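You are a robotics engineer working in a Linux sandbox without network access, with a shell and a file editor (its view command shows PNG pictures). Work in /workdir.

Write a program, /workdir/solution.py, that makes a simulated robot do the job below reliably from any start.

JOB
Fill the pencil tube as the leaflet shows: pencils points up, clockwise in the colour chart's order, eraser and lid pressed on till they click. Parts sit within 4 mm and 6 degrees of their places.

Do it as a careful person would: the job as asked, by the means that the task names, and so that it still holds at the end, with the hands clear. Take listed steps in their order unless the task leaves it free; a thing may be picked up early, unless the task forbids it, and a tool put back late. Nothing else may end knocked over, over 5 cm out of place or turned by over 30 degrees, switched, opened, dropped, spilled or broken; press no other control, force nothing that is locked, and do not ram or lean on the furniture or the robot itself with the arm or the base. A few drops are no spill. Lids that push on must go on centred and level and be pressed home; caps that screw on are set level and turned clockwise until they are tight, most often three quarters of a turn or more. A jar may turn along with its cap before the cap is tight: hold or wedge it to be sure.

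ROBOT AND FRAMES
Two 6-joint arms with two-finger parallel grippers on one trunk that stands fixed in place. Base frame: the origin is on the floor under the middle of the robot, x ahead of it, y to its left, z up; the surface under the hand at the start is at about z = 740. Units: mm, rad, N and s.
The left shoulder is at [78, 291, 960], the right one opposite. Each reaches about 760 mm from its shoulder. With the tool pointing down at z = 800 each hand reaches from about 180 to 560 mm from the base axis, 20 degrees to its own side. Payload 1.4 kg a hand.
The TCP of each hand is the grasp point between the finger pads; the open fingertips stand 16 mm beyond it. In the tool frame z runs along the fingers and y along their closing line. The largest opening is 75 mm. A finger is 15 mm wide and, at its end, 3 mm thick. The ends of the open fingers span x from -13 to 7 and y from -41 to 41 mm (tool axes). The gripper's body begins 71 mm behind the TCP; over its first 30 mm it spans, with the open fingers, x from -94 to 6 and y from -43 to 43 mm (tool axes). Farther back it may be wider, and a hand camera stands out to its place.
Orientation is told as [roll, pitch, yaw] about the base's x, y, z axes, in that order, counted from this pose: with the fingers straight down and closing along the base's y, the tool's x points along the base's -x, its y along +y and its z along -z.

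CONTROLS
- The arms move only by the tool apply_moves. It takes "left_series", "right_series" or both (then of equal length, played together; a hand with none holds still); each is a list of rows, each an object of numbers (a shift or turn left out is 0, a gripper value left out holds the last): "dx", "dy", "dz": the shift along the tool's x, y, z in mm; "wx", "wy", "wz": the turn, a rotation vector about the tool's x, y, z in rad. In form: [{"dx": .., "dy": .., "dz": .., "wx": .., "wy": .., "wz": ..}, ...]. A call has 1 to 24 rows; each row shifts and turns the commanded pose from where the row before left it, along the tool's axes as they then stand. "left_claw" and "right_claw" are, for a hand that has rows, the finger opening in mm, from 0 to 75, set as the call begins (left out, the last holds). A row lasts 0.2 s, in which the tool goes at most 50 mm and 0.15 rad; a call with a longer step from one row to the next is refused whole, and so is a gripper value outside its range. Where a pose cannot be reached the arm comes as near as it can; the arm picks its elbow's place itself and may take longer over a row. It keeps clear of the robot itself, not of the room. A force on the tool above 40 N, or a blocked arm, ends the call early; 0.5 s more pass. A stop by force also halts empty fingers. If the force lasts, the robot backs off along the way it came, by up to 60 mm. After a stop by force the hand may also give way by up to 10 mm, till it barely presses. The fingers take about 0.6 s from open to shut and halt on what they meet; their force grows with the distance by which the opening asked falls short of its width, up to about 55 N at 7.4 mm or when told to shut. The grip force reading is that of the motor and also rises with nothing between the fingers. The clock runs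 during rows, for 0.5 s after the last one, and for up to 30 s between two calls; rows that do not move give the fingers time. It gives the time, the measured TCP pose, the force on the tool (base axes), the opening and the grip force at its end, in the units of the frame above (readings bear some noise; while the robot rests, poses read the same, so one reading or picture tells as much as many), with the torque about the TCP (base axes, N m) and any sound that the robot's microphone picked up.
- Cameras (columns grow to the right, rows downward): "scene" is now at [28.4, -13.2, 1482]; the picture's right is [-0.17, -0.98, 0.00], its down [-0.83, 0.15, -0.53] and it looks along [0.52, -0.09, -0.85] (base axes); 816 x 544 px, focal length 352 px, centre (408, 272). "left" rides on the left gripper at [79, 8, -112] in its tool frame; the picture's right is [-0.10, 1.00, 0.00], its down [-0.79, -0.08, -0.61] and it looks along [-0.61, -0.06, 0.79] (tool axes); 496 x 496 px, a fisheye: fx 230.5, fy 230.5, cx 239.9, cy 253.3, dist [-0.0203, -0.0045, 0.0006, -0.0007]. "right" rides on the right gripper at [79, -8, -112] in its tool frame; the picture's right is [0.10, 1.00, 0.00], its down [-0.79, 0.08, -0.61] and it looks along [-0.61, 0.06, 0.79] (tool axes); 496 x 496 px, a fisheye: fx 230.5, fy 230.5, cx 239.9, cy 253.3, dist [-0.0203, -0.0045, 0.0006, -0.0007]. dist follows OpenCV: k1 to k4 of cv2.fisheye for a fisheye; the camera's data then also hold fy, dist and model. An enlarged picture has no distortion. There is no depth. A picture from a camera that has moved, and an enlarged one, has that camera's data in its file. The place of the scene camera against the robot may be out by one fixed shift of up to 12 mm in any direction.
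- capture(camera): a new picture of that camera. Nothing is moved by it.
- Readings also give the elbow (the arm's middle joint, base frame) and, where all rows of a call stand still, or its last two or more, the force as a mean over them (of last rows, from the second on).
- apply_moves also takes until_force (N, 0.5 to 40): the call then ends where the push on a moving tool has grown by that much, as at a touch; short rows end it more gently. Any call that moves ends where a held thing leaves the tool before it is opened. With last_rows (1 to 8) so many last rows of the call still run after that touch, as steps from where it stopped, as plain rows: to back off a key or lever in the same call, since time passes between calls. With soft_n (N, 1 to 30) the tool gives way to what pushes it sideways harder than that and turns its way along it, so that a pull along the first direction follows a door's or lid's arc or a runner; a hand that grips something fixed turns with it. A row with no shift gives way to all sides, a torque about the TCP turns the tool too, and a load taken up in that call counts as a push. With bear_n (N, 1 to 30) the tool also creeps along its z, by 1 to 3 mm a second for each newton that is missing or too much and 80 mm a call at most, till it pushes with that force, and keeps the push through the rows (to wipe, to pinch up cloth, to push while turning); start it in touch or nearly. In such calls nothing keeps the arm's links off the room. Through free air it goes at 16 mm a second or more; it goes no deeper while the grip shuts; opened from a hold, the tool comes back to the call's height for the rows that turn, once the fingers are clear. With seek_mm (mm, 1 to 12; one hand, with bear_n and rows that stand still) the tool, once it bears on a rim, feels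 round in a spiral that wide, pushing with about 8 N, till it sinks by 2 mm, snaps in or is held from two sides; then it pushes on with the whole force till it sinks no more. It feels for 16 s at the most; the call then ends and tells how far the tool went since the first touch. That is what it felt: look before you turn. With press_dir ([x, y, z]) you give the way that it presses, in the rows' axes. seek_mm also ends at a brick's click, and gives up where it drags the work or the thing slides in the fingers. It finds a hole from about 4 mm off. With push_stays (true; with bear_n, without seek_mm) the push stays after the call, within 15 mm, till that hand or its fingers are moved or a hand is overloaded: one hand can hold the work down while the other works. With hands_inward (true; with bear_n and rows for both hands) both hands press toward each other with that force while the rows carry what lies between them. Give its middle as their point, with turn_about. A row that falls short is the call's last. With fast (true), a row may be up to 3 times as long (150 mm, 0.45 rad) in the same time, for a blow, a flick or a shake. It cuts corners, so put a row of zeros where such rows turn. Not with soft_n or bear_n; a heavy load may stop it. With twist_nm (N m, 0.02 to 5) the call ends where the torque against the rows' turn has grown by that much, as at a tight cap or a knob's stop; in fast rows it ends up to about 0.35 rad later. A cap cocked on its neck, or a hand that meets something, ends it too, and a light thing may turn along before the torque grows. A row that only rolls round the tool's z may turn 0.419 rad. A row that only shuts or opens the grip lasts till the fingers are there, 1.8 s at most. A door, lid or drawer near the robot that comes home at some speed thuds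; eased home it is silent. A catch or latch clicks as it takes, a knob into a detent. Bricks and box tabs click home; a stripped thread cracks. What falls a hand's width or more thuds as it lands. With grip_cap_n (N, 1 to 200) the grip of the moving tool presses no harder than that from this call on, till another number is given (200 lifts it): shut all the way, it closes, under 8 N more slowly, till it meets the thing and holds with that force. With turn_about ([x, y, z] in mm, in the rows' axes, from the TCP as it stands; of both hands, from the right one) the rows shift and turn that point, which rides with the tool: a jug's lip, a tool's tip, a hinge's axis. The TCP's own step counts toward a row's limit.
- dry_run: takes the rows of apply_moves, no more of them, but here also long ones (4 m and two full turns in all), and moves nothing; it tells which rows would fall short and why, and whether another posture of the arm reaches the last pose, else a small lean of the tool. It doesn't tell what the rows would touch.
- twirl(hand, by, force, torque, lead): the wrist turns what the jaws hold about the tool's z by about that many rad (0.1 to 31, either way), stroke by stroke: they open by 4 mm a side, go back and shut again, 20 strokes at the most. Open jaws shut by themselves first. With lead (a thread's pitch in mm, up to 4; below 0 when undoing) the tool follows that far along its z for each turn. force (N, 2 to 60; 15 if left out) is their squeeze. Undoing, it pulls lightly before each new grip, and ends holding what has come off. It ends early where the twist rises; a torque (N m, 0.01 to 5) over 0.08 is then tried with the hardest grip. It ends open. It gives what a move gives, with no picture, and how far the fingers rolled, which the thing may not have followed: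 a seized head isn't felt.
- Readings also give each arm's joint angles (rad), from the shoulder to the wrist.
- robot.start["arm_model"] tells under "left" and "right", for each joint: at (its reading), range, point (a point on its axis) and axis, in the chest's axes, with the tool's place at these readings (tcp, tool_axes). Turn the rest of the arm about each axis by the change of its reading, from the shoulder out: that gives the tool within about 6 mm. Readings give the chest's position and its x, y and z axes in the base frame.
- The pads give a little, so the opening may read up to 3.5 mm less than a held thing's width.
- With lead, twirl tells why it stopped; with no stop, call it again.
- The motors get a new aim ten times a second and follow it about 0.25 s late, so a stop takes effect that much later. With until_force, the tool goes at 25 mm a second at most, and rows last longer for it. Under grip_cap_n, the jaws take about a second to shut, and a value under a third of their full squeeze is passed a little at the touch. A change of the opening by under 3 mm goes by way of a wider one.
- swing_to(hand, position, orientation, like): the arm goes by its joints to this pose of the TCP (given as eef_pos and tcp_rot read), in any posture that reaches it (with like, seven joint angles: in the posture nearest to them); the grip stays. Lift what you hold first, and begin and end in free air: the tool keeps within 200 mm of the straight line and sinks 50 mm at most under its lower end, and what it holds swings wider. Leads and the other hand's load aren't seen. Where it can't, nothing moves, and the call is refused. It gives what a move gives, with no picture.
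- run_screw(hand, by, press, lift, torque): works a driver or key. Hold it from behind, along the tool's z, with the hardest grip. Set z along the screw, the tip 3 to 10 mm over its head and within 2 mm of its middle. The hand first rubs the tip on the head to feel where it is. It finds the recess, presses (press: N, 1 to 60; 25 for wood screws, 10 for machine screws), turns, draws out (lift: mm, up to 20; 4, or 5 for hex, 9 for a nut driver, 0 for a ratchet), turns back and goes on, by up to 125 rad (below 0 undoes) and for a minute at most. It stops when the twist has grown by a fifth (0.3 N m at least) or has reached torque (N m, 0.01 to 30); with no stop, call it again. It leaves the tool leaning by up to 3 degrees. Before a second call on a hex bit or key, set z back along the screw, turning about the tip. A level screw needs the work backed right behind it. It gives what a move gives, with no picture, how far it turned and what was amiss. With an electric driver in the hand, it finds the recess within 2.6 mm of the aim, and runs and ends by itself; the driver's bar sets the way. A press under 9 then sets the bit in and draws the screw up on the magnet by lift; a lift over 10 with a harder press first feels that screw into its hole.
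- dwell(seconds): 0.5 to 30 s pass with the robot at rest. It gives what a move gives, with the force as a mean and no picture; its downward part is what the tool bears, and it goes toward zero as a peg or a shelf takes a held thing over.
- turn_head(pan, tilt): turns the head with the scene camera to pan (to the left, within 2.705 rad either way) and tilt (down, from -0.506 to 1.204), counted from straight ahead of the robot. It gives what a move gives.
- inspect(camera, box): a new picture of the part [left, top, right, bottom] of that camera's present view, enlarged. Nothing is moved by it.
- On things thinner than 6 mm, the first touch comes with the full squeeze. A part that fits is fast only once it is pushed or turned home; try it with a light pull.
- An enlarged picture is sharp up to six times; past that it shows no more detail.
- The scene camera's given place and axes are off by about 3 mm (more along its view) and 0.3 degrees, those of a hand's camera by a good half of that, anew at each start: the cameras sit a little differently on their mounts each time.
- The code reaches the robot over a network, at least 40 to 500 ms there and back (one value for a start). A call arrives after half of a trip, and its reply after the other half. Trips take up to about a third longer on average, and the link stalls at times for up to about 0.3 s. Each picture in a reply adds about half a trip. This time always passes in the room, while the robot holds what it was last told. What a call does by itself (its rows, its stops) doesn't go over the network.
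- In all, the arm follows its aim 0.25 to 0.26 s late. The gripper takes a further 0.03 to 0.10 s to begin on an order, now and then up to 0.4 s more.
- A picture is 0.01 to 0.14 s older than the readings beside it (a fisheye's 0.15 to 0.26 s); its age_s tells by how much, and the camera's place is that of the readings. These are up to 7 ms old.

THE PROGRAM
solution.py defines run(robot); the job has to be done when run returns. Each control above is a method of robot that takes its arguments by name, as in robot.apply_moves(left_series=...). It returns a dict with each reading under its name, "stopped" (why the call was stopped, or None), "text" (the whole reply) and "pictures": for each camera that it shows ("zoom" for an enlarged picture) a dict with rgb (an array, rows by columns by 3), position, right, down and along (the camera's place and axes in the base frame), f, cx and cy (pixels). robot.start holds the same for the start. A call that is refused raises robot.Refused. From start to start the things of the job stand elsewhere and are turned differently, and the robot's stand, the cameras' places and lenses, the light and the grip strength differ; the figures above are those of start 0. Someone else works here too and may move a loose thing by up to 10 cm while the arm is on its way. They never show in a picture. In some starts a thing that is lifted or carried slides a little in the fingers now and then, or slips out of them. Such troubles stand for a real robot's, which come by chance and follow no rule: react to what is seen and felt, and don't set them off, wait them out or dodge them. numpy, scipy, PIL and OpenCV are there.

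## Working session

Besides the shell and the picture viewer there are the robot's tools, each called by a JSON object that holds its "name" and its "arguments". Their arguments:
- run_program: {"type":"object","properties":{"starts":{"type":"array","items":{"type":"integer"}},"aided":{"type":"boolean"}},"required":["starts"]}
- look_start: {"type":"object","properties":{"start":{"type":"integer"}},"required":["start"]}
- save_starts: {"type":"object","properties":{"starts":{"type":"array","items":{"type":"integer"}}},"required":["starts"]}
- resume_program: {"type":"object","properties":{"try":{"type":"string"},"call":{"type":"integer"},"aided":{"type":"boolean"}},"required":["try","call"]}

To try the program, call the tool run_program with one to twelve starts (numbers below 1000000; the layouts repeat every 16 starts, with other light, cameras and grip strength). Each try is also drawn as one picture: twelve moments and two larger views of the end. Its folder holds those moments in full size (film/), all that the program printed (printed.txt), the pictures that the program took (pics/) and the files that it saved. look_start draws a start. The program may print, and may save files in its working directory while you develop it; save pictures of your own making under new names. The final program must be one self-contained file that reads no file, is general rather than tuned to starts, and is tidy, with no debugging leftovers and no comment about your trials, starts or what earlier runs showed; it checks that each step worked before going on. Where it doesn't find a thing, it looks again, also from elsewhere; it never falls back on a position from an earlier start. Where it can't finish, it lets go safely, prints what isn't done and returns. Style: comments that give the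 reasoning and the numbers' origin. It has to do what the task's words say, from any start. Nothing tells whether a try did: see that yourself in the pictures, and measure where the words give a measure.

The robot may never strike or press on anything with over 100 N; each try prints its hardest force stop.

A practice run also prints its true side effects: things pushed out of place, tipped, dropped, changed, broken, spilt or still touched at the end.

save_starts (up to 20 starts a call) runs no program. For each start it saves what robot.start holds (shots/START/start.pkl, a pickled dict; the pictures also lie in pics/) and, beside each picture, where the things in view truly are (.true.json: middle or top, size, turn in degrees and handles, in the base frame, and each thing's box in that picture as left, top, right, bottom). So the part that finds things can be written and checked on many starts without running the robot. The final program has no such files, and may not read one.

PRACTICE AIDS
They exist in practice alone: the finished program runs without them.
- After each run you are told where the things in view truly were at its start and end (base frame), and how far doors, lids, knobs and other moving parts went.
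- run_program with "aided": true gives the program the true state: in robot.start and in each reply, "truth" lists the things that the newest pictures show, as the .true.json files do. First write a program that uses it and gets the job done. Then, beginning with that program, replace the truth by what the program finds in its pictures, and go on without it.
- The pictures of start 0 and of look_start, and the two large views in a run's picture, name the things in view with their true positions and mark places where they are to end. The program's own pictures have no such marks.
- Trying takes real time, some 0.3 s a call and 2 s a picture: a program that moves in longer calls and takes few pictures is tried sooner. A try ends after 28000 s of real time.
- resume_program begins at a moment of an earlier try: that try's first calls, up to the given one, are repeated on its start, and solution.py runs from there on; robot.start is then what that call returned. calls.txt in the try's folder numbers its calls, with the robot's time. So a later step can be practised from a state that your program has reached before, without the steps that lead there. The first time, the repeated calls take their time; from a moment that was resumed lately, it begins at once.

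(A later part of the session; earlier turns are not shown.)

{"name": "run_program", "arguments": {"starts": [2], "aided": true}}

```text
start 2: the program ran to its end; ended at 35 s after 26 calls; force stops 2, the hardest at 43 N; side effects: none; picture: runs/009_start2/film.png
truly, at the start (base frame, mm): round stone holder middle [459.0, -99.0, 755.0], turned 98.0 degrees; short card tube middle [550.0, -284.0, 790.0], turned 104.0 degrees; ten-hole insert middle [378.0, -262.0, 796.0], turned 13.0 degrees; red drawing pencil middle [520.0, 151.0, 761.0], turned -90.0 degrees; orange drawing pencil middle [520.0, 55.0, 761.0], turned -90.0 degrees; yellow drawing pencil middle [520.0, 223.0, 761.0], turned -90.0 degrees; green drawing pencil middle [520.0, 103.0, 761.0], turned -90.0 degrees; teal drawing pencil middle [520.0, 7.0, 761.0], turned -90.0 degrees; blue drawing pencil middle [520.0, 175.0, 761.0], turned -90.0 degrees; purple drawing pencil middle [520.0, 79.0, 761.0], turned -90.0 degrees; pink drawing pencil middle [520.0, 199.0, 761.0], turned -90.0 degrees; brown drawing pencil middle [520.0, 31.0, 761.0], turned -90.0 degrees; black drawing pencil middle [520.0, 127.0, 761.0], turned -90.0 degrees; round cap eraser middle [649.0, -183.0, 752.0], turned 30.0 degrees; tall clear lid middle [422.0, -488.0, 801.0], turned -89.0 degrees; pencil tray middle [520.0, 115.0, 750.0], turned -90.0 degrees
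truly, at the end (base frame, mm): round stone holder middle [459.0, -99.0, 755.0], turned 98.0 degrees; short card tube middle [550.0, -284.0, 790.0], turned 104.0 degrees; ten-hole insert middle [378.0, -262.0, 796.0], turned 13.0 degrees; red drawing pencil middle [520.0, 151.0, 761.0], turned -90.0 degrees; orange drawing pencil middle [520.0, 55.0, 761.0], turned -90.0 degrees; yellow drawing pencil middle [520.0, 223.0, 761.0], turned -90.0 degrees; green drawing pencil middle [520.0, 103.0, 761.0], turned -90.0 degrees; teal drawing pencil middle [520.0, 7.0, 761.0], turned -90.0 degrees; blue drawing pencil middle [520.0, 175.0, 761.0], turned -90.0 degrees; purple drawing pencil middle [520.0, 79.0, 761.0], turned -90.0 degrees; pink drawing pencil middle [520.0, 199.0, 761.0], turned -90.0 degrees; brown drawing pencil middle [520.0, 31.0, 761.0], turned -90.0 degrees; black drawing pencil middle [520.0, 127.0, 761.0], turned -90.0 degrees; round cap eraser middle [649.0, -183.0, 752.0], turned 30.0 degrees; tall clear lid middle [422.0, -488.0, 801.0], turned -89.0 degrees; pencil tray middle [520.0, 115.0, 750.0], turned -90.0 degrees
  126.  -21. -111.   -5.   -2.]
down None [377.3, -13.8, 765.3] [-2.0, -4.1, 7.0] [-0.09, 0.17, 0.01] [   1.  155.  -25. -136.   -5.   -4.]
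down None [377.3, -13.7, 764.4] [-6.2, -7.0, 16.1] [-0.16, 0.23, 0.06] [   1.  185.  -32. -160.   -5.   -4.]
down None [377.6, -14.3, 763.7] [-11.8, -11.1, 24.6] [-0.28, 0.29, -0.02] [   3.  213.  -38. -181.   -5.   -4.]
down stopped in row 2 (right hand): the force on the tool passed its limit at 43 N (the readings are from after the stop); the commanded pose is now the measured one [377.7, -14.2, 765.6] [-3.4, -2.3, 6.5] [-0.11, 0.01, -0.01] [   3.  252.  -45. -208.   -4.   -2.]
side None [377.2, -13.1, 765.9] [-6.1, -6.7, 9.8] [-0.02, 0.05, 0.1] [  14.  259.  -67. -198.    1.    8.]
side None [376.9, -12.1, 765.7] [-7.2, -9.9, 12.1] [-0.08, 0.07, 0.14] [  19.  267.  -76. -210.  -14.   15.]
side None [377.6, -1.2, 766.2] [-4.0, -5.7, 6.3] [-0.11, 0.09, 0.02] [  11.  259.  -65. -214.  -22.   12.]
up None [378.7, -11.6, 839.1] [-0.4, 0.3, -0.7] [0.06, -0.09, -0.08] [  -4.  196.   38. -231.  -18.  -14.]
until None [377.6, -11.9, 786.2] [-0.6, 1.2, 2.9] [-0.08, 0.06, -0.1] [  -4.  256.  -20. -238.  -16.  -12.]
time: 25.6
left_eef_pos: [261.5, 458.0, 1019.6]
left_tcp_rot: [0.003, -0.007, 0.504]
left_force: [-0.9, -0.3, 0.3]
left_ft_torque: [-0.01, -0.02, 0.0]
left_width: 74.8
left_gripper_force: 0.1
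left_joint angles: [-0.641, 0.106, 0.0, 1.553, 1.473, 1.573, -0.136]
left_elbow: [97.5, 329.7, 1224.6]
right
zero None [379.1, -11.1, 787.4] [-0.4, 0.8, 3.4] [-0.05, 0.04, -0.06] [  -4.  255.  -20. -229.  -16.  -12.]
up20 None [376.3, -14.0, 791.7] [-0.3, 0.8, -3.8] [-0.01, -0.06, -0.11] [  -3.  203.   -9. -206.  -16.  -11.]
swing None [375.5, -13.6, 791.7] [-0.9, -0.7, -2.1] [0.08, -0.08, -0.08] [ -3. -14. -18.  19.  -9.  -9.]
near None [374.7, -13.0, 764.9] [-5.8, -4.4, 13.1] [-0.24, 0.22, -0.07] [ -3.  32.  -6. -48.  -2.  -9.]
bear None [374.7, -13.1, 764.6] [-8.3, -6.2, 18.9] [-0.29, 0.24, -0.09] [ -1.  31.  -8. -43.   3.  -9.]
time: 32.8
left_eef_pos: [261.6, 458.1, 1019.6]
left_tcp_rot: [0.003, -0.007, 0.504]
left_force: [0.9, -0.2, -0.5]
left_mean force: [-0.02, -0.26, 0.03]
left_ft_torque: [-0.01, -0.02, -0.01]
left_width: 74.8
left_gripper_force: 0.0
left_joint angles: [-0.641, 0.106, 0.0, 1.553, 1.473, 1.573, -0.136]
zero None [374.7, -13.1, 764.6] [-8.6, -5.5, 18.5] [-0.29, 0.24, -0.1] [ -1.  31.  -8. -43.   3.  -9.]
up30 None [377.1, -11.5, 777.7] [1.4, 1.0, -3.3] [0.07, -0.07, 0.0] [  1. -36. -13.  43.   5.  -7.]
```

{"name": "save_starts", "arguments": {"starts": [16,17,18,19,20,21,22,23,24,25,26,27,28,29,30,31,34,40,43,36]}}

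```text
shots/16: start.pkl, pics/000_scene.true.json, pics/000_right.true.json, pics/000_left.true.json
shots/17: start.pkl, pics/000_scene.true.json, pics/000_right.true.json, pics/000_left.true.json
shots/18: start.pkl, pics/000_scene.true.json, pics/000_right.true.json, pics/000_left.true.json
shots/19: start.pkl, pics/000_scene.true.json, pics/000_right.true.json, pics/000_left.true.json
shots/20: start.pkl, pics/000_scene.true.json, pics/000_right.true.json, pics/000_left.true.json
shots/21: start.pkl, pics/000_scene.true.json, pics/000_right.true.json, pics/000_left.true.json
shots/22: start.pkl, pics/000_scene.true.json, pics/000_right.true.json, pics/000_left.true.json
shots/23: start.pkl, pics/000_scene.true.json, pics/000_right.true.json, pics/000_left.true.json
shots/24: start.pkl, pics/000_scene.true.json, pics/000_right.true.json, pics/000_left.true.json
shots/25: start.pkl, pics/000_scene.true.json, pics/000_right.true.json, pics/000_left.true.json
shots/26: start.pkl, pics/000_scene.true.json, pics/000_right.true.json, pics/000_left.true.json
shots/27: start.pkl, pics/000_scene.true.json, pics/000_right.true.json, pics/000_left.true.json
shots/28: start.pkl, pics/000_scene.true.json, pics/000_right.true.json, pics/000_left.true.json
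shots/29: start.pkl, pics/000_scene.true.json, pics/000_right.true.json, pics/000_left.true.json
shots/30: start.pkl, pics/000_scene.true.json, pics/000_right.true.json, pics/000_left.true.json
shots/31: start.pkl, pics/000_scene.true.json, pics/000_right.true.json, pics/000_left.true.json
shots/34: start.pkl, pics/000_scene.true.json, pics/000_right.true.json, pics/000_left.true.json
shots/40: start.pkl, pics/000_scene.true.json, pics/000_right.true.json, pics/000_left.true.json
shots/43: start.pkl, pics/000_scene.true.json, pics/000_right.true.json, pics/000_left.true.json
shots/36: start.pkl, pics/000_scene.true.json, pics/000_right.true.json, pics/000_left.true.json
```

```bash
cd /workdir; cut -c1-200 runs/009_start2/printed.txt | grep -v "^left_\|^time" | head -22
```

```text
above None [375.3, -17.2, 778.8] [-3.1, -2.3, 2.1] [-0.04, 0.09, -0.12] [  3.  34. -19. -36.  -7.  -2.]
down None [376.1, -16.4, 771.2] [-4.2, -1.8, 2.8] [-0.03, 0.1, -0.04] [  3.  32. -17. -31.  -9.  -2.]
down None [376.1, -15.9, 765.6] [-5.4, -4.2, 6.7] [-0.09, 0.05, -0.07] [  1.  40. -17. -40.  -9.  -2.]
down None [375.9, -15.8, 764.7] [-9.1, -6.8, 16.7] [-0.25, 0.23, -0.05] [  1.  66. -18. -65.  -9.  -2.]
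down None [376.0, -15.7, 763.9] [-13.4, -11.3, 26.4] [-0.33, 0.34, -0.09] [  1.  93. -20. -90.  -9.  -4.]
down stopped in row 2 (right hand): the force on the tool passed its limit at 43 N (the readings are from after the stop); the commanded pose is now the measured one [377.4, -14.1, 765.8] [-0.5, -0.6,
down None [377.3, -13.8, 765.3] [-2.0, -4.1, 7.0] [-0.09, 0.17, 0.01] [   1.  155.  -25. -136.   -5.   -4.]
down None [377.3, -13.7, 764.4] [-6.2, -7.0, 16.1] [-0.16, 0.23, 0.06] [   1.  185.  -32. -160.   -5.   -4.]
down None [377.6, -14.3, 763.7] [-11.8, -11.1, 24.6] [-0.28, 0.29, -0.02] [   3.  213.  -38. -181.   -5.   -4.]
down stopped in row 2 (right hand): the force on the tool passed its limit at 43 N (the readings are from after the stop); the commanded pose is now the measured one [377.7, -14.2, 765.6] [-3.4, -2.3,
side None [377.2, -13.1, 765.9] [-6.1, -6.7, 9.8] [-0.02, 0.05, 0.1] [  14.  259.  -67. -198.    1.    8.]
side None [376.9, -12.1, 765.7] [-7.2, -9.9, 12.1] [-0.08, 0.07, 0.14] [  19.  267.  -76. -210.  -14.   15.]
side None [377.6, -1.2, 766.2] [-4.0, -5.7, 6.3] [-0.11, 0.09, 0.02] [  11.  259.  -65. -214.  -22.   12.]
up None [378.7, -11.6, 839.1] [-0.4, 0.3, -0.7] [0.06, -0.09, -0.08] [  -4.  196.   38. -231.  -18.  -14.]
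until None [377.6, -11.9, 786.2] [-0.6, 1.2, 2.9] [-0.08, 0.06, -0.1] [  -4.  256.  -20. -238.  -16.  -12.]
right
zero None [379.1, -11.1, 787.4] [-0.4, 0.8, 3.4] [-0.05, 0.04, -0.06] [  -4.  255.  -20. -229.  -16.  -12.]
up20 None [376.3, -14.0, 791.7] [-0.3, 0.8, -3.8] [-0.01, -0.06, -0.11] [  -3.  203.   -9. -206.  -16.  -11.]
swing None [375.5, -13.6, 791.7] [-0.9, -0.7, -2.1] [0.08, -0.08, -0.08] [ -3. -14. -18.  19.  -9.  -9.]
near None [374.7, -13.0, 764.9] [-5.8, -4.4, 13.1] [-0.24, 0.22, -0.07] [ -3.  32.  -6. -48.  -2.  -9.]
bear None [374.7, -13.1, 764.6] [-8.3, -6.2, 18.9] [-0.29, 0.24, -0.09] [ -1.  31.  -8. -43.   3.  -9.]
zero None [374.7, -13.1, 764.6] [-8.6, -5.5, 18.5] [-0.29, 0.24, -0.1] [ -1.  31.  -8. -43.   3.  -9.]
```

```bash
cd /workdir; ls -la . dev runs | head -100; cat dev/base.py; cat dev/fit0.py
```

```text
.:
total 36
drwxr-xr-x  8 agent agent 4096 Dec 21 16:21 .
drwxr-xr-x 22 root  root  4096 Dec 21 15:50 ..
drwxr-xr-x  3 agent agent 4096 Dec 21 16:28 dev
drwxr-xr-x  2 agent agent 4096 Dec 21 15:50 pics
drwxr-xr-x 15 agent agent 4096 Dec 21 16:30 runs
drwxr-xr-x 38 agent agent 4096 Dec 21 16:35 shots
-rw-r--r--  1 agent agent 1379 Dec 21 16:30 solution.py
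drwxr-xr-x  3 agent agent 4096 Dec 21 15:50 start0
drwxr-xr-x  2 agent agent 4096 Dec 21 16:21 v

dev:
total 620
drwxr-xr-x 3 agent agent   4096 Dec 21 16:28 .
drwxr-xr-x 8 agent agent   4096 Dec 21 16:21 ..
drwxr-xr-x 2 agent agent   4096 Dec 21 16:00 __pycache__
-rw-r--r-- 1 agent agent    755 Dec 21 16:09 an1.py
-rw-r--r-- 1 agent agent   2666 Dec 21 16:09 an2.py
-rw-r--r-- 1 agent agent   1669 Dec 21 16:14 an3.py
-rw-r--r-- 1 agent agent    433 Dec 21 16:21 an4.py
-rw-r--r-- 1 agent agent    486 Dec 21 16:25 an5.py
-rw-r--r-- 1 agent agent    984 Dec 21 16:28 an6.py
-rw-r--r-- 1 agent agent   3282 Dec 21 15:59 base.py
-rw-r--r-- 1 agent agent 559028 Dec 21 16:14 cal.pkl
-rw-r--r-- 1 agent agent   3124 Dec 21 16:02 fit0.py
-rw-r--r-- 1 agent agent    968 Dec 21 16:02 geo1.py
-rw-r--r-- 1 agent agent   3346 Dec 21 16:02 geo2.py
-rw-r--r-- 1 agent agent   1431 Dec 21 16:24 geo3.py
-rw-r--r-- 1 agent agent   1966 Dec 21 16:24 geo4.py
-rw-r--r-- 1 agent agent   1230 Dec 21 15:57 kin0.py
-rw-r--r-- 1 agent agent    762 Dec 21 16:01 mont.py
-rw-r--r-- 1 agent agent    858 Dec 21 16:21 plot.py

runs:
total 60
drwxr-xr-x 15 agent agent 4096 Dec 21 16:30 .
drwxr-xr-x  8 agent agent 4096 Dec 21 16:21 ..
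drwxr-xr-x  4 agent agent 4096 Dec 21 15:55 002_start2
drwxr-xr-x  4 agent agent 4096 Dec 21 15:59 003_start2
drwxr-xr-x  4 agent agent 4096 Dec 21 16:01 004_start2
drwxr-xr-x  4 agent agent 4096 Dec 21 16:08 005_start18
drwxr-xr-x  4 agent agent 4096 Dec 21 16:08 005_start2
drwxr-xr-x  4 agent agent 4096 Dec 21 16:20 006_start18
drwxr-xr-x  4 agent agent 4096 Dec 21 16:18 006_start2
drwxr-xr-x  4 agent agent 4096 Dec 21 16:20 006_start5
drwxr-xr-x  4 agent agent 4096 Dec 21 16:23 007_start2
drwxr-xr-x  4 agent agent 4096 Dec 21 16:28 008_start18
drwxr-xr-x  4 agent agent 4096 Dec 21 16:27 008_start2
drwxr-xr-x  4 agent agent 4096 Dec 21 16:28 008_start34
drwxr-xr-x  4 agent agent 4096 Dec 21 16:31 009_start2
import numpy as np, pickle, time, os, sys
from scipy.spatial.transform import Rotation as Rot
np.set_printoptions(precision=3,suppress=True,linewidth=200)
R0=np.diag([-1.,1,-1])
def rv(v): return Rot.from_rotvec(v).as_matrix()
def lg(R): return Rot.from_matrix(R).as_rotvec()
def rpy2R(r): return Rot.from_euler('xyz',r).as_matrix()@R0
def R2rpy(R): return Rot.from_matrix(R@R0).as_euler('xyz')
X,Y,Z=np.eye(3)
SG={'right':1,'left':-1}
LO=np.array([-2.583,-1.536,0.24,-1.536,-1.536,-2.059]);HI=np.array([3.019,2.059,3.054,1.536,1.536,2.059])
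def q_of(r,side):
    a=np.array(r[side+'_joint angles']);s=SG[side]
    return np.array([s*a[0],a[1],a[3],a[4],s*(a[5]-np.pi/2),s*a[6]])
def fk(side,q,full=False):
    p=np.array([60,-300.*SG[side],960]);R=np.eye(3);pts=[];ax=[]
    for a,qq,d in zip((Z,Y,Y,Y,X,Z),q,([20,0,0],[0,0,264],[-60,0,245],[0,0,74],[0,0,0],[44,0,166.3])):
        pts.append(p);ax.append(R@a)
        R=R@rv(a*qq);p=p+R@np.array(d,float)
    return (p,R,np.array(pts),np.array(ax)) if full else (p,R)
def ik(side,p,R):
    W=p-R@[44,0,166.3]-[60,-300*SG[side],960]
    q1=np.arctan2(W[1],W[0]);M=rv(-Z*q1)@R
    z=M[:,2];q5=-np.arcsin(z[1]);t=np.arctan2(z[0],z[2])
    N=rv(-X*q5)@rv(-Y*t)@M;q6=np.arctan2(N[1,0],N[0,0])
    r=np.hypot(W[0],W[1])-20-74*np.sin(t);h=W[2]-74*np.cos(t)
    L1,L2=264,np.hypot(60,245);D=np.hypot(r,h)
    c=(D*D-L1*L1-L2*L2)/(2*L1*L2)
    if abs(c)>1: return None
    e=np.arccos(c);q2=np.arctan2(r,h)-np.arctan2(L2*np.sin(e),L1+L2*c);q3=e+np.arctan2(60,245)
    q4=(t-q2-q3+np.pi)%(2*np.pi)-np.pi
    return np.array([q1,q2,q3,q4,q5,q6])
def margin(side,p,R):
    q=ik(side,p,R)
    return -9 if q is None else min((q-LO).min(),(HI-q).min())
def ori(az,tilt,roll=0):
    "tool leaning by tilt from straight down toward azimuth az"
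    return rv(Z*az)@rv(-Y*tilt)@R0@rv(Z*roll)
def pose(r,side): return np.array(r[side+'_eef_pos']),rpy2R(r[side+'_tcp_rot'])
def rows(p0,Ra,p1,Rb,step=45,ang=0.14):
    w=lg(Ra.T@Rb);n=int(max(1,np.ceil(np.linalg.norm(p1-p0)/step),np.ceil(np.linalg.norm(w)/ang)))
    out=[]
    for i in range(n):
        d=(Ra@rv(w*i/n)).T@(p1-p0)/n
        out.append(dict(zip(('dx','dy','dz','wx','wy','wz'),map(float,[*d,*(w/n)]))))
    return out
class Arm:
    def __init__(s,robot,side):
        s.robot=robot;s.side=side;s.r=robot.start;s.p,s.R=pose(s.r,side)
    def go(s,p,R=None,step=45,ang=.14,still=0,**kw):
        R=s.R if R is None else R;p=np.array(p,float)
        rs=rows(s.p,s.R,p,R,step,ang)+[{}]*still
        if 'claw' in kw: kw[s.side+'_claw']=kw.pop('claw')
        for i in range(0,len(rs),24):
            s.r=s.robot.apply_moves(**{s.side+'_series':rs[i:i+24]},**kw)
        s.p,s.R=p,R
        return s.r
    def err(s):
        p,R=pose(s.r,s.side);return p-s.p,np.degrees(lg(R@s.R.T))
def project(cam,P):
    P=np.atleast_2d(P)-cam['position'];x,y,z=P@cam['right'],P@cam['down'],P@cam['along']
    if cam.get('model')=='fisheye':
        r=np.hypot(x,y)+1e-12;t=np.arctan2(r,z);k=cam['dist'];td=t*(1+k[0]*t**2+k[1]*t**4+k[2]*t**6+k[3]*t**8)
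        return np.stack([cam['cx']+cam['f']*td*x/r,cam['cy']+cam['f']*td*y/r],-1)
    return np.stack([cam['cx']+cam['f']*x/z,cam['cy']+cam['f']*y/z],-1)
def truth(r):
    t=r['truth']
    if isinstance(t,dict): t=t.get('things',t)
    return t
from base import *
import cv2,json
from scipy.optimize import least_squares
from scipy.ndimage import map_coordinates,gaussian_filter1d
def loadpic(stem):
    c=json.load(open(stem+'.json'));c={k:(np.array(v) if isinstance(v,list) else v) for k,v in c.items()}
    c['rgb']=cv2.imread(stem+'.png')[:,:,::-1].copy();return c
def unit(v): return v/np.linalg.norm(v,axis=-1,keepdims=True)
def basis(a):
    u=unit(np.cross(Y,a) if abs(a[1])<.9 else np.cross(Z,a));return u,np.cross(a,u)
def moved(cam,d):
    c=dict(cam);R=rv(d[3:]);c['position']=cam['position']+d[:3]
    for k in('right','down','along'):c[k]=R@cam[k]
    return c
def ring(o,a,r,z,eye,lo=0,hi=360,n=48):
    "angles counted from the side facing the eye"
    u=eye-o;u=unit(u-a*(u@a));v=np.cross(a,u);t=np.radians(lo+(hi-lo)*(np.arange(n)+.5)/n)[:,None]
    return o+a*z+r*(u*np.cos(t)+v*np.sin(t)),-u*np.sin(t)+v*np.cos(t)
def sides(o,a,r,z0,z1,eye,n=12):
    u=eye-o;u=u-a*(u@a);D=np.linalg.norm(u);u=u/D;v=np.cross(a,u);c=r/D;s=np.sqrt(1-c*c)
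    z=(z0+(z1-z0)*(np.arange(n)+.5)/n)[:,None]
    P=np.vstack([o+a*z+r*(u*c+k*v*s) for k in(1,-1)]);return P,np.tile(a,(2*n,1))
def normals(cam,P,T):
    p=project(cam,P);t=unit(project(cam,P+.1*T)-p);return p,np.stack([-t[:,1],t[:,0]],1)
def edges(cam,p,n,W):
    im=cam['rgb'].astype(np.float32);s=np.arange(-W-2,W+2.01,.5);t=np.stack([n[:,1],-n[:,0]],1)
    prof=0
    for k in(-2,-1,0,1,2):
        q=(p+k*t)[:,None]+s[None,:,None]*n[:,None]
        prof=prof+cv2.remap(im,q[...,0].astype(np.float32),q[...,1].astype(np.float32),cv2.INTER_LINEAR,borderMode=cv2.BORDER_REPLICATE)/5
    g=np.linalg.norm(gaussian_filter1d(prof,1.5,axis=1,order=1),axis=2)*2
    i=np.argmax((g*np.exp(-.5*(s/W)**2))[:,4:-4],1)+4;k=np.arange(len(p))
    for _ in range(2): i=np.clip(i+(g[k,i+1]>g[k,i])-(g[k,i-1]>g[k,i]).astype(int),2,len(s)-3)
    a,b,c=g[k,i-1],g[k,i],g[k,i+1];d=s[i]+.25*(a-c)/np.minimum(a-2*b+c,-1e-6)
    h,w=im.shape[:2];ok=(b>=a)&(b>=c)&(b>1.)&(p[:,0]>3)&(p[:,1]>3)&(p[:,0]<w-4)&(p[:,1]<h-4)
    return p+np.clip(d,-W,W)[:,None]*n,ok,b
def fit(model,x0,sig,Ws=(12,8,5,3,2),verbose=False):
    "model(x)-> list of (cam,P,T)"
    x=np.array(x0,float);x0=x.copy();sig=np.array(sig,float)
    for W in Ws:
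        obs=[]
        for cam,P,T in model(x):
            p,n=normals(cam,P,T);e,ok,b=edges(cam,p,n,W);obs.append((e,n,ok))
        def res(x):
            return np.concatenate([(((project(cam,P)-e)*n).sum(1))[ok] for (cam,P,T),(e,n,ok) in zip(model(x),obs)])
        sc=max(W/4,.4)
        def f(u):
            r=res(x0+u*sig)/sc;return np.concatenate([np.sign(r)*np.sqrt(np.log1p(r*r)),u])
        x=x0+least_squares(f,(x-x0)/sig,diff_step=None,max_nfev=12).x*sig
    r=res(x)
    return x,(np.median(abs(r)),np.mean(abs(r)<.7),len(r))
def draw(cam,P,scale=1,col=(0,255,255)):
    im=cv2.resize(np.clip(cam['rgb']*1.3,0,255).astype(np.uint8),None,fx=scale,fy=scale,interpolation=cv2.INTER_CUBIC)
    for p in (project(cam,P)+.5)*scale-.5: cv2.circle(im,(int(p[0]*16),int(p[1]*16)),14,col,-1,cv2.LINE_AA,4)
    return im
def cat(L): return np.vstack([l[0] for l in L]),np.vstack([l[1] for l in L])
```

```bash
cd /workdir; cat solution.py; cat dev/mont.py; cat dev/plot.py; ls shots/2 shots/2/pics; cat shots/2/pics/000_scene.true.json | head -150
```

```text
import sys,os,time
sys.path.insert(0,'/workdir/dev')
from base import *
def run(robot):
    start=int(os.getcwd().split('start')[-1])
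    A=Arm(robot,'right');B=Arm(robot,'left');log=[]
    def show(tag):
        r=A.r;q=q_of(r,'right');c=ik('right',A.p,A.R)
        print(tag,r['stopped'],r['right_eef_pos'],r['right_force'],r['right_ft_torque'],((c-q)*1e3).round(0));log.append((tag,c,r))
    B.go([260,460,1020],ori(.5,0))
    if start==2:
        A.go([330,-400,950],ori(0,.8),claw=0);A.go([400,-60,950],ori(.6,.8));A.go([330,-10,900],ori(.8,.8))
        A.go([380,-10,775],ori(.8,.8),still=3);show('above')
        for i in range(9): A.go(A.p-Z*8,still=1);show('down')
        for i in range(3): A.go(A.p+Y*8,still=1);show('side')
        A.go([380,-10,780],still=3);show('up')
        A.go(A.p-Z*60,step=10,until_force=8);show('until');print(A.r['text'][:300])
        A.go(A.p,still=2);show('zero')
        A.go(A.p+Z*20,still=2);show('up20')
        r=robot.swing_to(hand='right',position=[380,-10,800],orientation=R2rpy(ori(.8,.8)).tolist());A.r=r;A.p=np.array([380,-10,800.]);show('swing')
        A.go([380,-10,760],still=2);show('near')
        A.go(A.p,still=10,bear_n=15,press_dir=(A.R.T@-Z).tolist());show('bear');print(A.r['text'][:300])
        A.go(A.p,still=2);show('zero')
        A.go(A.p+Z*30,still=2);show('up30')
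    pickle.dump(log,open('log.pkl','wb'))
import sys,cv2,numpy as np
def mont(ims,out,cols=3,h=496,labels=None):
    L=[]
    for i,im in enumerate(ims):
        lab=labels[i] if labels else None
        if isinstance(im,str):
            lab=lab or im.split('/')[-1];im=cv2.imread(im)
        else: im=np.ascontiguousarray(im[:,:,::-1])
        im=cv2.resize(im,(int(im.shape[1]*h/im.shape[0]),h),interpolation=cv2.INTER_AREA)
        if lab: cv2.putText(im,str(lab),(4,16),0,.5,(0,255,255),1)
        L.append(im)
    R=[np.hstack(L[i:i+cols]) for i in range(0,len(L),cols)]
    w=max(r.shape[1] for r in R)
    cv2.imwrite(out,np.vstack([np.pad(r,((0,0),(0,w-r.shape[1]),(0,0))) for r in R]),[1,90])
if __name__=='__main__':
    mont(sys.argv[3:],'/workdir/v/a.jpg',int(sys.argv[1]),int(sys.argv[2]))
import cv2,numpy as np
COL=[(200,0,0),(0,0,220),(0,150,0),(0,140,220),(160,0,160),(120,120,0),(0,0,0)]
def panel(series,w=800,h=200,title='',ylim=None,marks=None):
    im=np.full((h,w,3),255,np.uint8);allv=np.concatenate([np.ravel(s) for s in series]);lo,hi=ylim or (np.nanmin(allv),np.nanmax(allv));hi+=1e-6
    n=max(len(s) for s in series);f=lambda i,v:(int(35+i*(w-40)/max(n-1,1)),int(h-5-(v-lo)/(hi-lo)*(h-10)))
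    st=10**np.floor(np.log10((hi-lo)/2));st*=2 if (hi-lo)/st>10 else 1
    for v in np.arange(np.ceil(lo/st)*st,hi,st): cv2.line(im,f(0,v),f(n-1,v),(220,220,220));cv2.putText(im,f'{v:g}',(0,f(0,v)[1]+4),0,.35,(0,0,0))
    for s,c in zip(series,COL):
        for i in range(len(s)):
            cv2.circle(im,f(i,s[i]),2,c,-1)
            if i: cv2.line(im,f(i-1,s[i-1]),f(i,s[i]),c)
    cv2.putText(im,title,(45,14),0,.45,(0,0,0));return im
shots/2:
pics
start.pkl

shots/2/pics:
000_left.json
000_left.png
000_left.true.json
000_right.json
000_right.png
000_right.true.json
000_scene.json
000_scene.png
000_scene.true.json
{"time_s": 0.0, "things": [{"name": "round stone holder", "centre": [459.0, -99.0, 755.0], "size": [116.0, 116.0, 30.0], "yaw": 98.0, "tilt": 0, "foot_top_z": [740.0, 770.0], "box": [326, 241, 379, 291]}, {"name": "short card tube", "centre": [550.0, -284.0, 790.0], "size": [57.0, 57.0, 88.0], "yaw": 104.0, "tilt": 0, "foot_top_z": [746.0, 834.0], "box": [398, 176, 423, 219]}, {"name": "ten-hole insert", "centre": [378.0, -262.0, 796.0], "size": [50.0, 50.0, 112.0], "yaw": 13.0, "tilt": 0, "foot_top_z": [740.0, 852.0], "box": [424, 241, 449, 279]}, {"name": "red drawing pencil", "centre": [520.0, 151.0, 761.0], "size": [8.0, 7.0, 175.0], "yaw": -90.0, "tilt": 90, "foot_top_z": [758.0, 765.0], "box": [224, 253, 244, 320]}, {"name": "orange drawing pencil", "centre": [520.0, 55.0, 761.0], "size": [8.0, 7.0, 175.0], "yaw": -90.0, "tilt": 90, "foot_top_z": [758.0, 765.0], "box": [266, 238, 290, 301]}, {"name": "yellow drawing pencil", "centre": [520.0, 223.0, 761.0], "size": [8.0, 7.0, 175.0], "yaw": -90.0, "tilt": 90, "foot_top_z": [758.0, 765.0]}, {"name": "green drawing pencil", "centre": [520.0, 103.0, 761.0], "size": [8.0, 7.0, 175.0], "yaw": -90.0, "tilt":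 90, "foot_top_z": [758.0, 765.0], "box": [246, 247, 267, 310]}, {"name": "teal drawing pencil", "centre": [520.0, 7.0, 761.0], "size": [8.0, 7.0, 175.0], "yaw": -90.0, "tilt": 90, "foot_top_z": [758.0, 765.0], "box": [287, 232, 312, 293]}, {"name": "blue drawing pencil", "centre": [520.0, 175.0, 761.0], "size": [8.0, 7.0, 175.0], "yaw": -90.0, "tilt": 90, "foot_top_z": [758.0, 765.0], "box": [213, 257, 232, 324]}, {"name": "purple drawing pencil", "centre": [520.0, 79.0, 761.0], "size": [8.0, 7.0, 175.0], "yaw": -90.0, "tilt": 90, "foot_top_z": [758.0, 765.0], "box": [256, 242, 278, 306]}, {"name": "pink drawing pencil", "centre": [520.0, 199.0, 761.0], "size": [8.0, 7.0, 175.0], "yaw": -90.0, "tilt": 90, "foot_top_z": [758.0, 765.0]}, {"name": "brown drawing pencil", "centre": [520.0, 31.0, 761.0], "size": [8.0, 7.0, 175.0], "yaw": -90.0, "tilt": 90, "foot_top_z": [758.0, 765.0], "box": [277, 235, 301, 297]}, {"name": "black drawing pencil", "centre": [520.0, 127.0, 761.0], "size": [8.0, 7.0, 175.0], "yaw": -90.0, "tilt": 90, "foot_top_z": [758.0, 765.0], "box": [235, 250, 256, 315]}, {"name": "round cap eraser", "centre": [649.0, -183.0, 752.0], "size": [17.0, 17.0, 24.0], "yaw": 30.0, "tilt": 0, "foot_top_z": [740.0, 764.0], "box": [353, 188, 361, 199]}, {"name": "tall clear lid", "centre": [422.0, -488.0, 801.0], "size": [59.0, 59.0, 122.0], "yaw": -89.0, "tilt": 0, "foot_top_z": [740.0, 862.0], "box": [497, 176, 536, 231]}, {"name": "pencil tray", "centre": [520.0, 115.0, 750.0], "size": [260.0, 200.0, 21.0], "yaw": -90.0, "tilt": 0, "foot_top_z": [740.0, 761.0], "box": [187, 228, 322, 344]}]}
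```

View /workdir/start0/pics/000_scene.png

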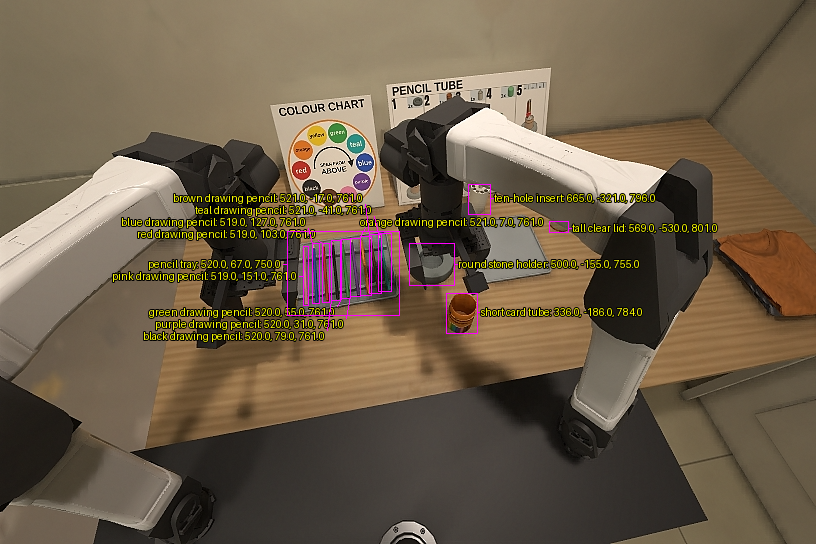

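```bash
cd /workdir/dev; ls ../runs/002_start2/pics ../runs/004_start2/pics ../runs/003_start2/pics | grep -v json | tr '\n' ' '; python3 mont.py 3 420 ../runs/002_start2/pics/00[6-9]*.png ../runs/002_start2/pics/01[01]*.png; python3 - <<'E'
import pickle
s=pickle.load(open('/workdir/shots/2/start.pkl','rb'))
for k,v in s.items():
    if k=='pictures':
        for c,p in v.items(): print(c,{a:(b if a!='rgb' else b.shape) for a,b in p.items()})
    elif k=='text': print(k,v[:1500])
    else: print(k,str(v)[:900])
E
```

```text
../runs/002_start2/pics: 000_left.png 000_right.png 000_scene.png 001_zoom.png 002_zoom.png 003_zoom.png 004_zoom.png 005_zoom.png 006_zoom.png 007_zoom.png 008_zoom.png 009_zoom.png 010_zoom.png 011_zoom.png  ../runs/003_start2/pics: 000_left.png 000_right.png 000_scene.png  ../runs/004_start2/pics: 000_left.png 000_right.png 000_scene.png 004_right.png 005_zoom.png 010_right.png 011_zoom.png 016_right.png 017_zoom.png 022_right.png 023_zoom.png 028_right.png 029_zoom.png 033_right.png 035_zoom.png 038_scene.png 039_zoom.png 041_left.png 042_zoom.png 043_right.png 044_zoom.png 047_right.png 048_zoom.png 050_right.png 051_zoom.png 052_left.png 053_zoom.png stopped None
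text time: 0.0
left_eef_pos: [289.4, 165.7, 998.3]
left_tcp_rot: [-0.009, 0.004, -0.003]
left_force: [-0.5, 1.2, -0.3]
left_ft_torque: [0.0, 0.0, 0.02]
left_width: 74.8
left_gripper_force: 0.1
left_joint angles: [0.452, 0.126, 0.0, 1.62, 1.396, 1.562, 0.447]
left_elbow: [107.7, 278.1, 1221.5]
right_eef_pos: [276.5, -444.3, 997.3]
right_tcp_rot: [-0.009, 0.007, -0.007]
right_force: [0.8, -0.2, 0.6]
right_ft_torque: [-0.01, 0.01, 0.01]
right_width: 74.9
right_gripper_force: 0.0
right_joint angles: [-0.499, 0.101, 0.0, 1.651, 1.391, 1.583, -0.492]
right_elbow: [100.0, -321.5, 1223.7]
chest position: [-0.1, 0.1, 960.1]
chest axes: [[1.0, 0.0, 0.0], [0.0, 1.0, 0.0], [0.0, 0.0, 1.0]]
head pan, tilt: [-0.442, 1.052]
time 0.0
left_eef_pos [289.4, 165.7, 998.3]
left_tcp_rot [-0.009, 0.004, -0.003]
left_force [-0.5, 1.2, -0.3]
left_ft_torque [0.0, 0.0, 0.02]
left_width 74.8
left_gripper_force 0.1
left_joint angles [0.452, 0.126, 0.0, 1.62, 1.396, 1.562, 0.447]
left_elbow [107.7, 278.1, 1221.5]
right_eef_pos [276.5, -444.3, 997.3]
right_tcp_rot [-0.009, 0.007, -0.007]
right_force [0.8, -0.2, 0.6]
right_ft_torque [-0.01, 0.01, 0.01]
right_width 74.9
right_gripper_force 0.0
right_joint angles [-0.499, 0.101, 0.0, 1.651, 1.391, 1.583, -0.492]
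right_elbow [100.0, -321.5, 1223.7]
chest position [-0.1, 0.1, 960.1]
chest axes [[1.0, 0.0, 0.0], [0.0, 1.0, 0.0], [0.0, 0.0, 1.0]]
head pan, tilt [-0.442, 1.052]
scene {'position': array([  19.4,  -30.9, 1478.9]), 'right': array([-0.4269, -0.9043,  0.    ]), 'down': array([-0.7853,  0.3707, -0.4959]), 'along': array([ 0.4484, -0.2117, -0.8684]), 'f': 379.9, 'cx': 408.0, 'cy': 272.0, 'age_s': 0.037, 'rgb': (544, 816, 3)}
right {'position': array([ 198.4, -450.1, 1110.8]), 'right': array([-0.0888,  0.996 , -0.0086]), 'down': array([0.7925, 0.0758, 0.6052]), 'along': array([ 0.6035,  0.047 , -0.7961]), 'f': 230.5, 'cx': 239.9, 'cy': 253.3, 'fy': 230.5, 'dist': array([-0.0203, -0.0045,  0.0006, -0.0007]), 'model': 'fisheye', 'age_s': 0.198, 'rgb': (496, 496, 3)}
left {'position': array([ 211.3,  174.4, 1110.9]), 'right': array([ 0.1022,  0.9947, -0.009 ]), 'down': array([ 0.7892, -0.0756,  0.6095]), 'along': array([ 0.6056, -0.0694, -0.7928]), 'f': 230.5, 'cx': 239.9, 'cy': 253.3, 'fy': 230.5, 'dist': array([-0.0203, -0.0045,  0.0006, -0.0007]), 'model': 'fisheye', 'age_s': 0.19, 'rgb': (496, 496, 3)}
arm_model {'left': {'at': [0.45134, 0.12549, 0.0, 1.62019, 1.39574, 1.56137, 0.4475], 'range': [[-2.58309, 3.01942], [-1.53589, 2.05949], [0.0, 0.0], [0.03491, 3.05433], [-1.53589, 1.53589], [0.03491, 3.10669], [-2.05949, 2.05949]], 'point': [[60.0, 300.0, -40.9], [78.0, 291.3, 0.0], [78.0, 291.3, 0.0], [107.7, 276.8, 261.9], [334.2, 167.1, 278.4], [369.8, 149.8, 204.4], [334.1, 166.8, 169.1]], 'axis': [[0.0, 0.0, -1.0], [0.4362, 0.8999, 0.0], [0.0, 0.0, 0.0], [0.4362, 0.8999, 0.0], [0.4362, 0.8999, 0.0], [0.8999, -0.4362, 0.0001], [0.004, 0.0086, 1.0]], 'slides': [False, False, False, False, False, False, False], 'tcp': [289.6, 165.8, 38.3], 'tool_axes': [[-1.0, 0.0039, 0.004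], [0.0039, 1.0, -0.0086], [-0.004, -0.0086, -1.0]]}, 'right': {'at': [-0.50004, 0.10105, 0.0, 1.65195, 1.39085, 1.58266, -0.49253], 'range': [[-2.58309, 3.01942], [-1.53589, 2.05949], [0.0, 0.0], [0.03491, 3.05433], [-1.5358
```

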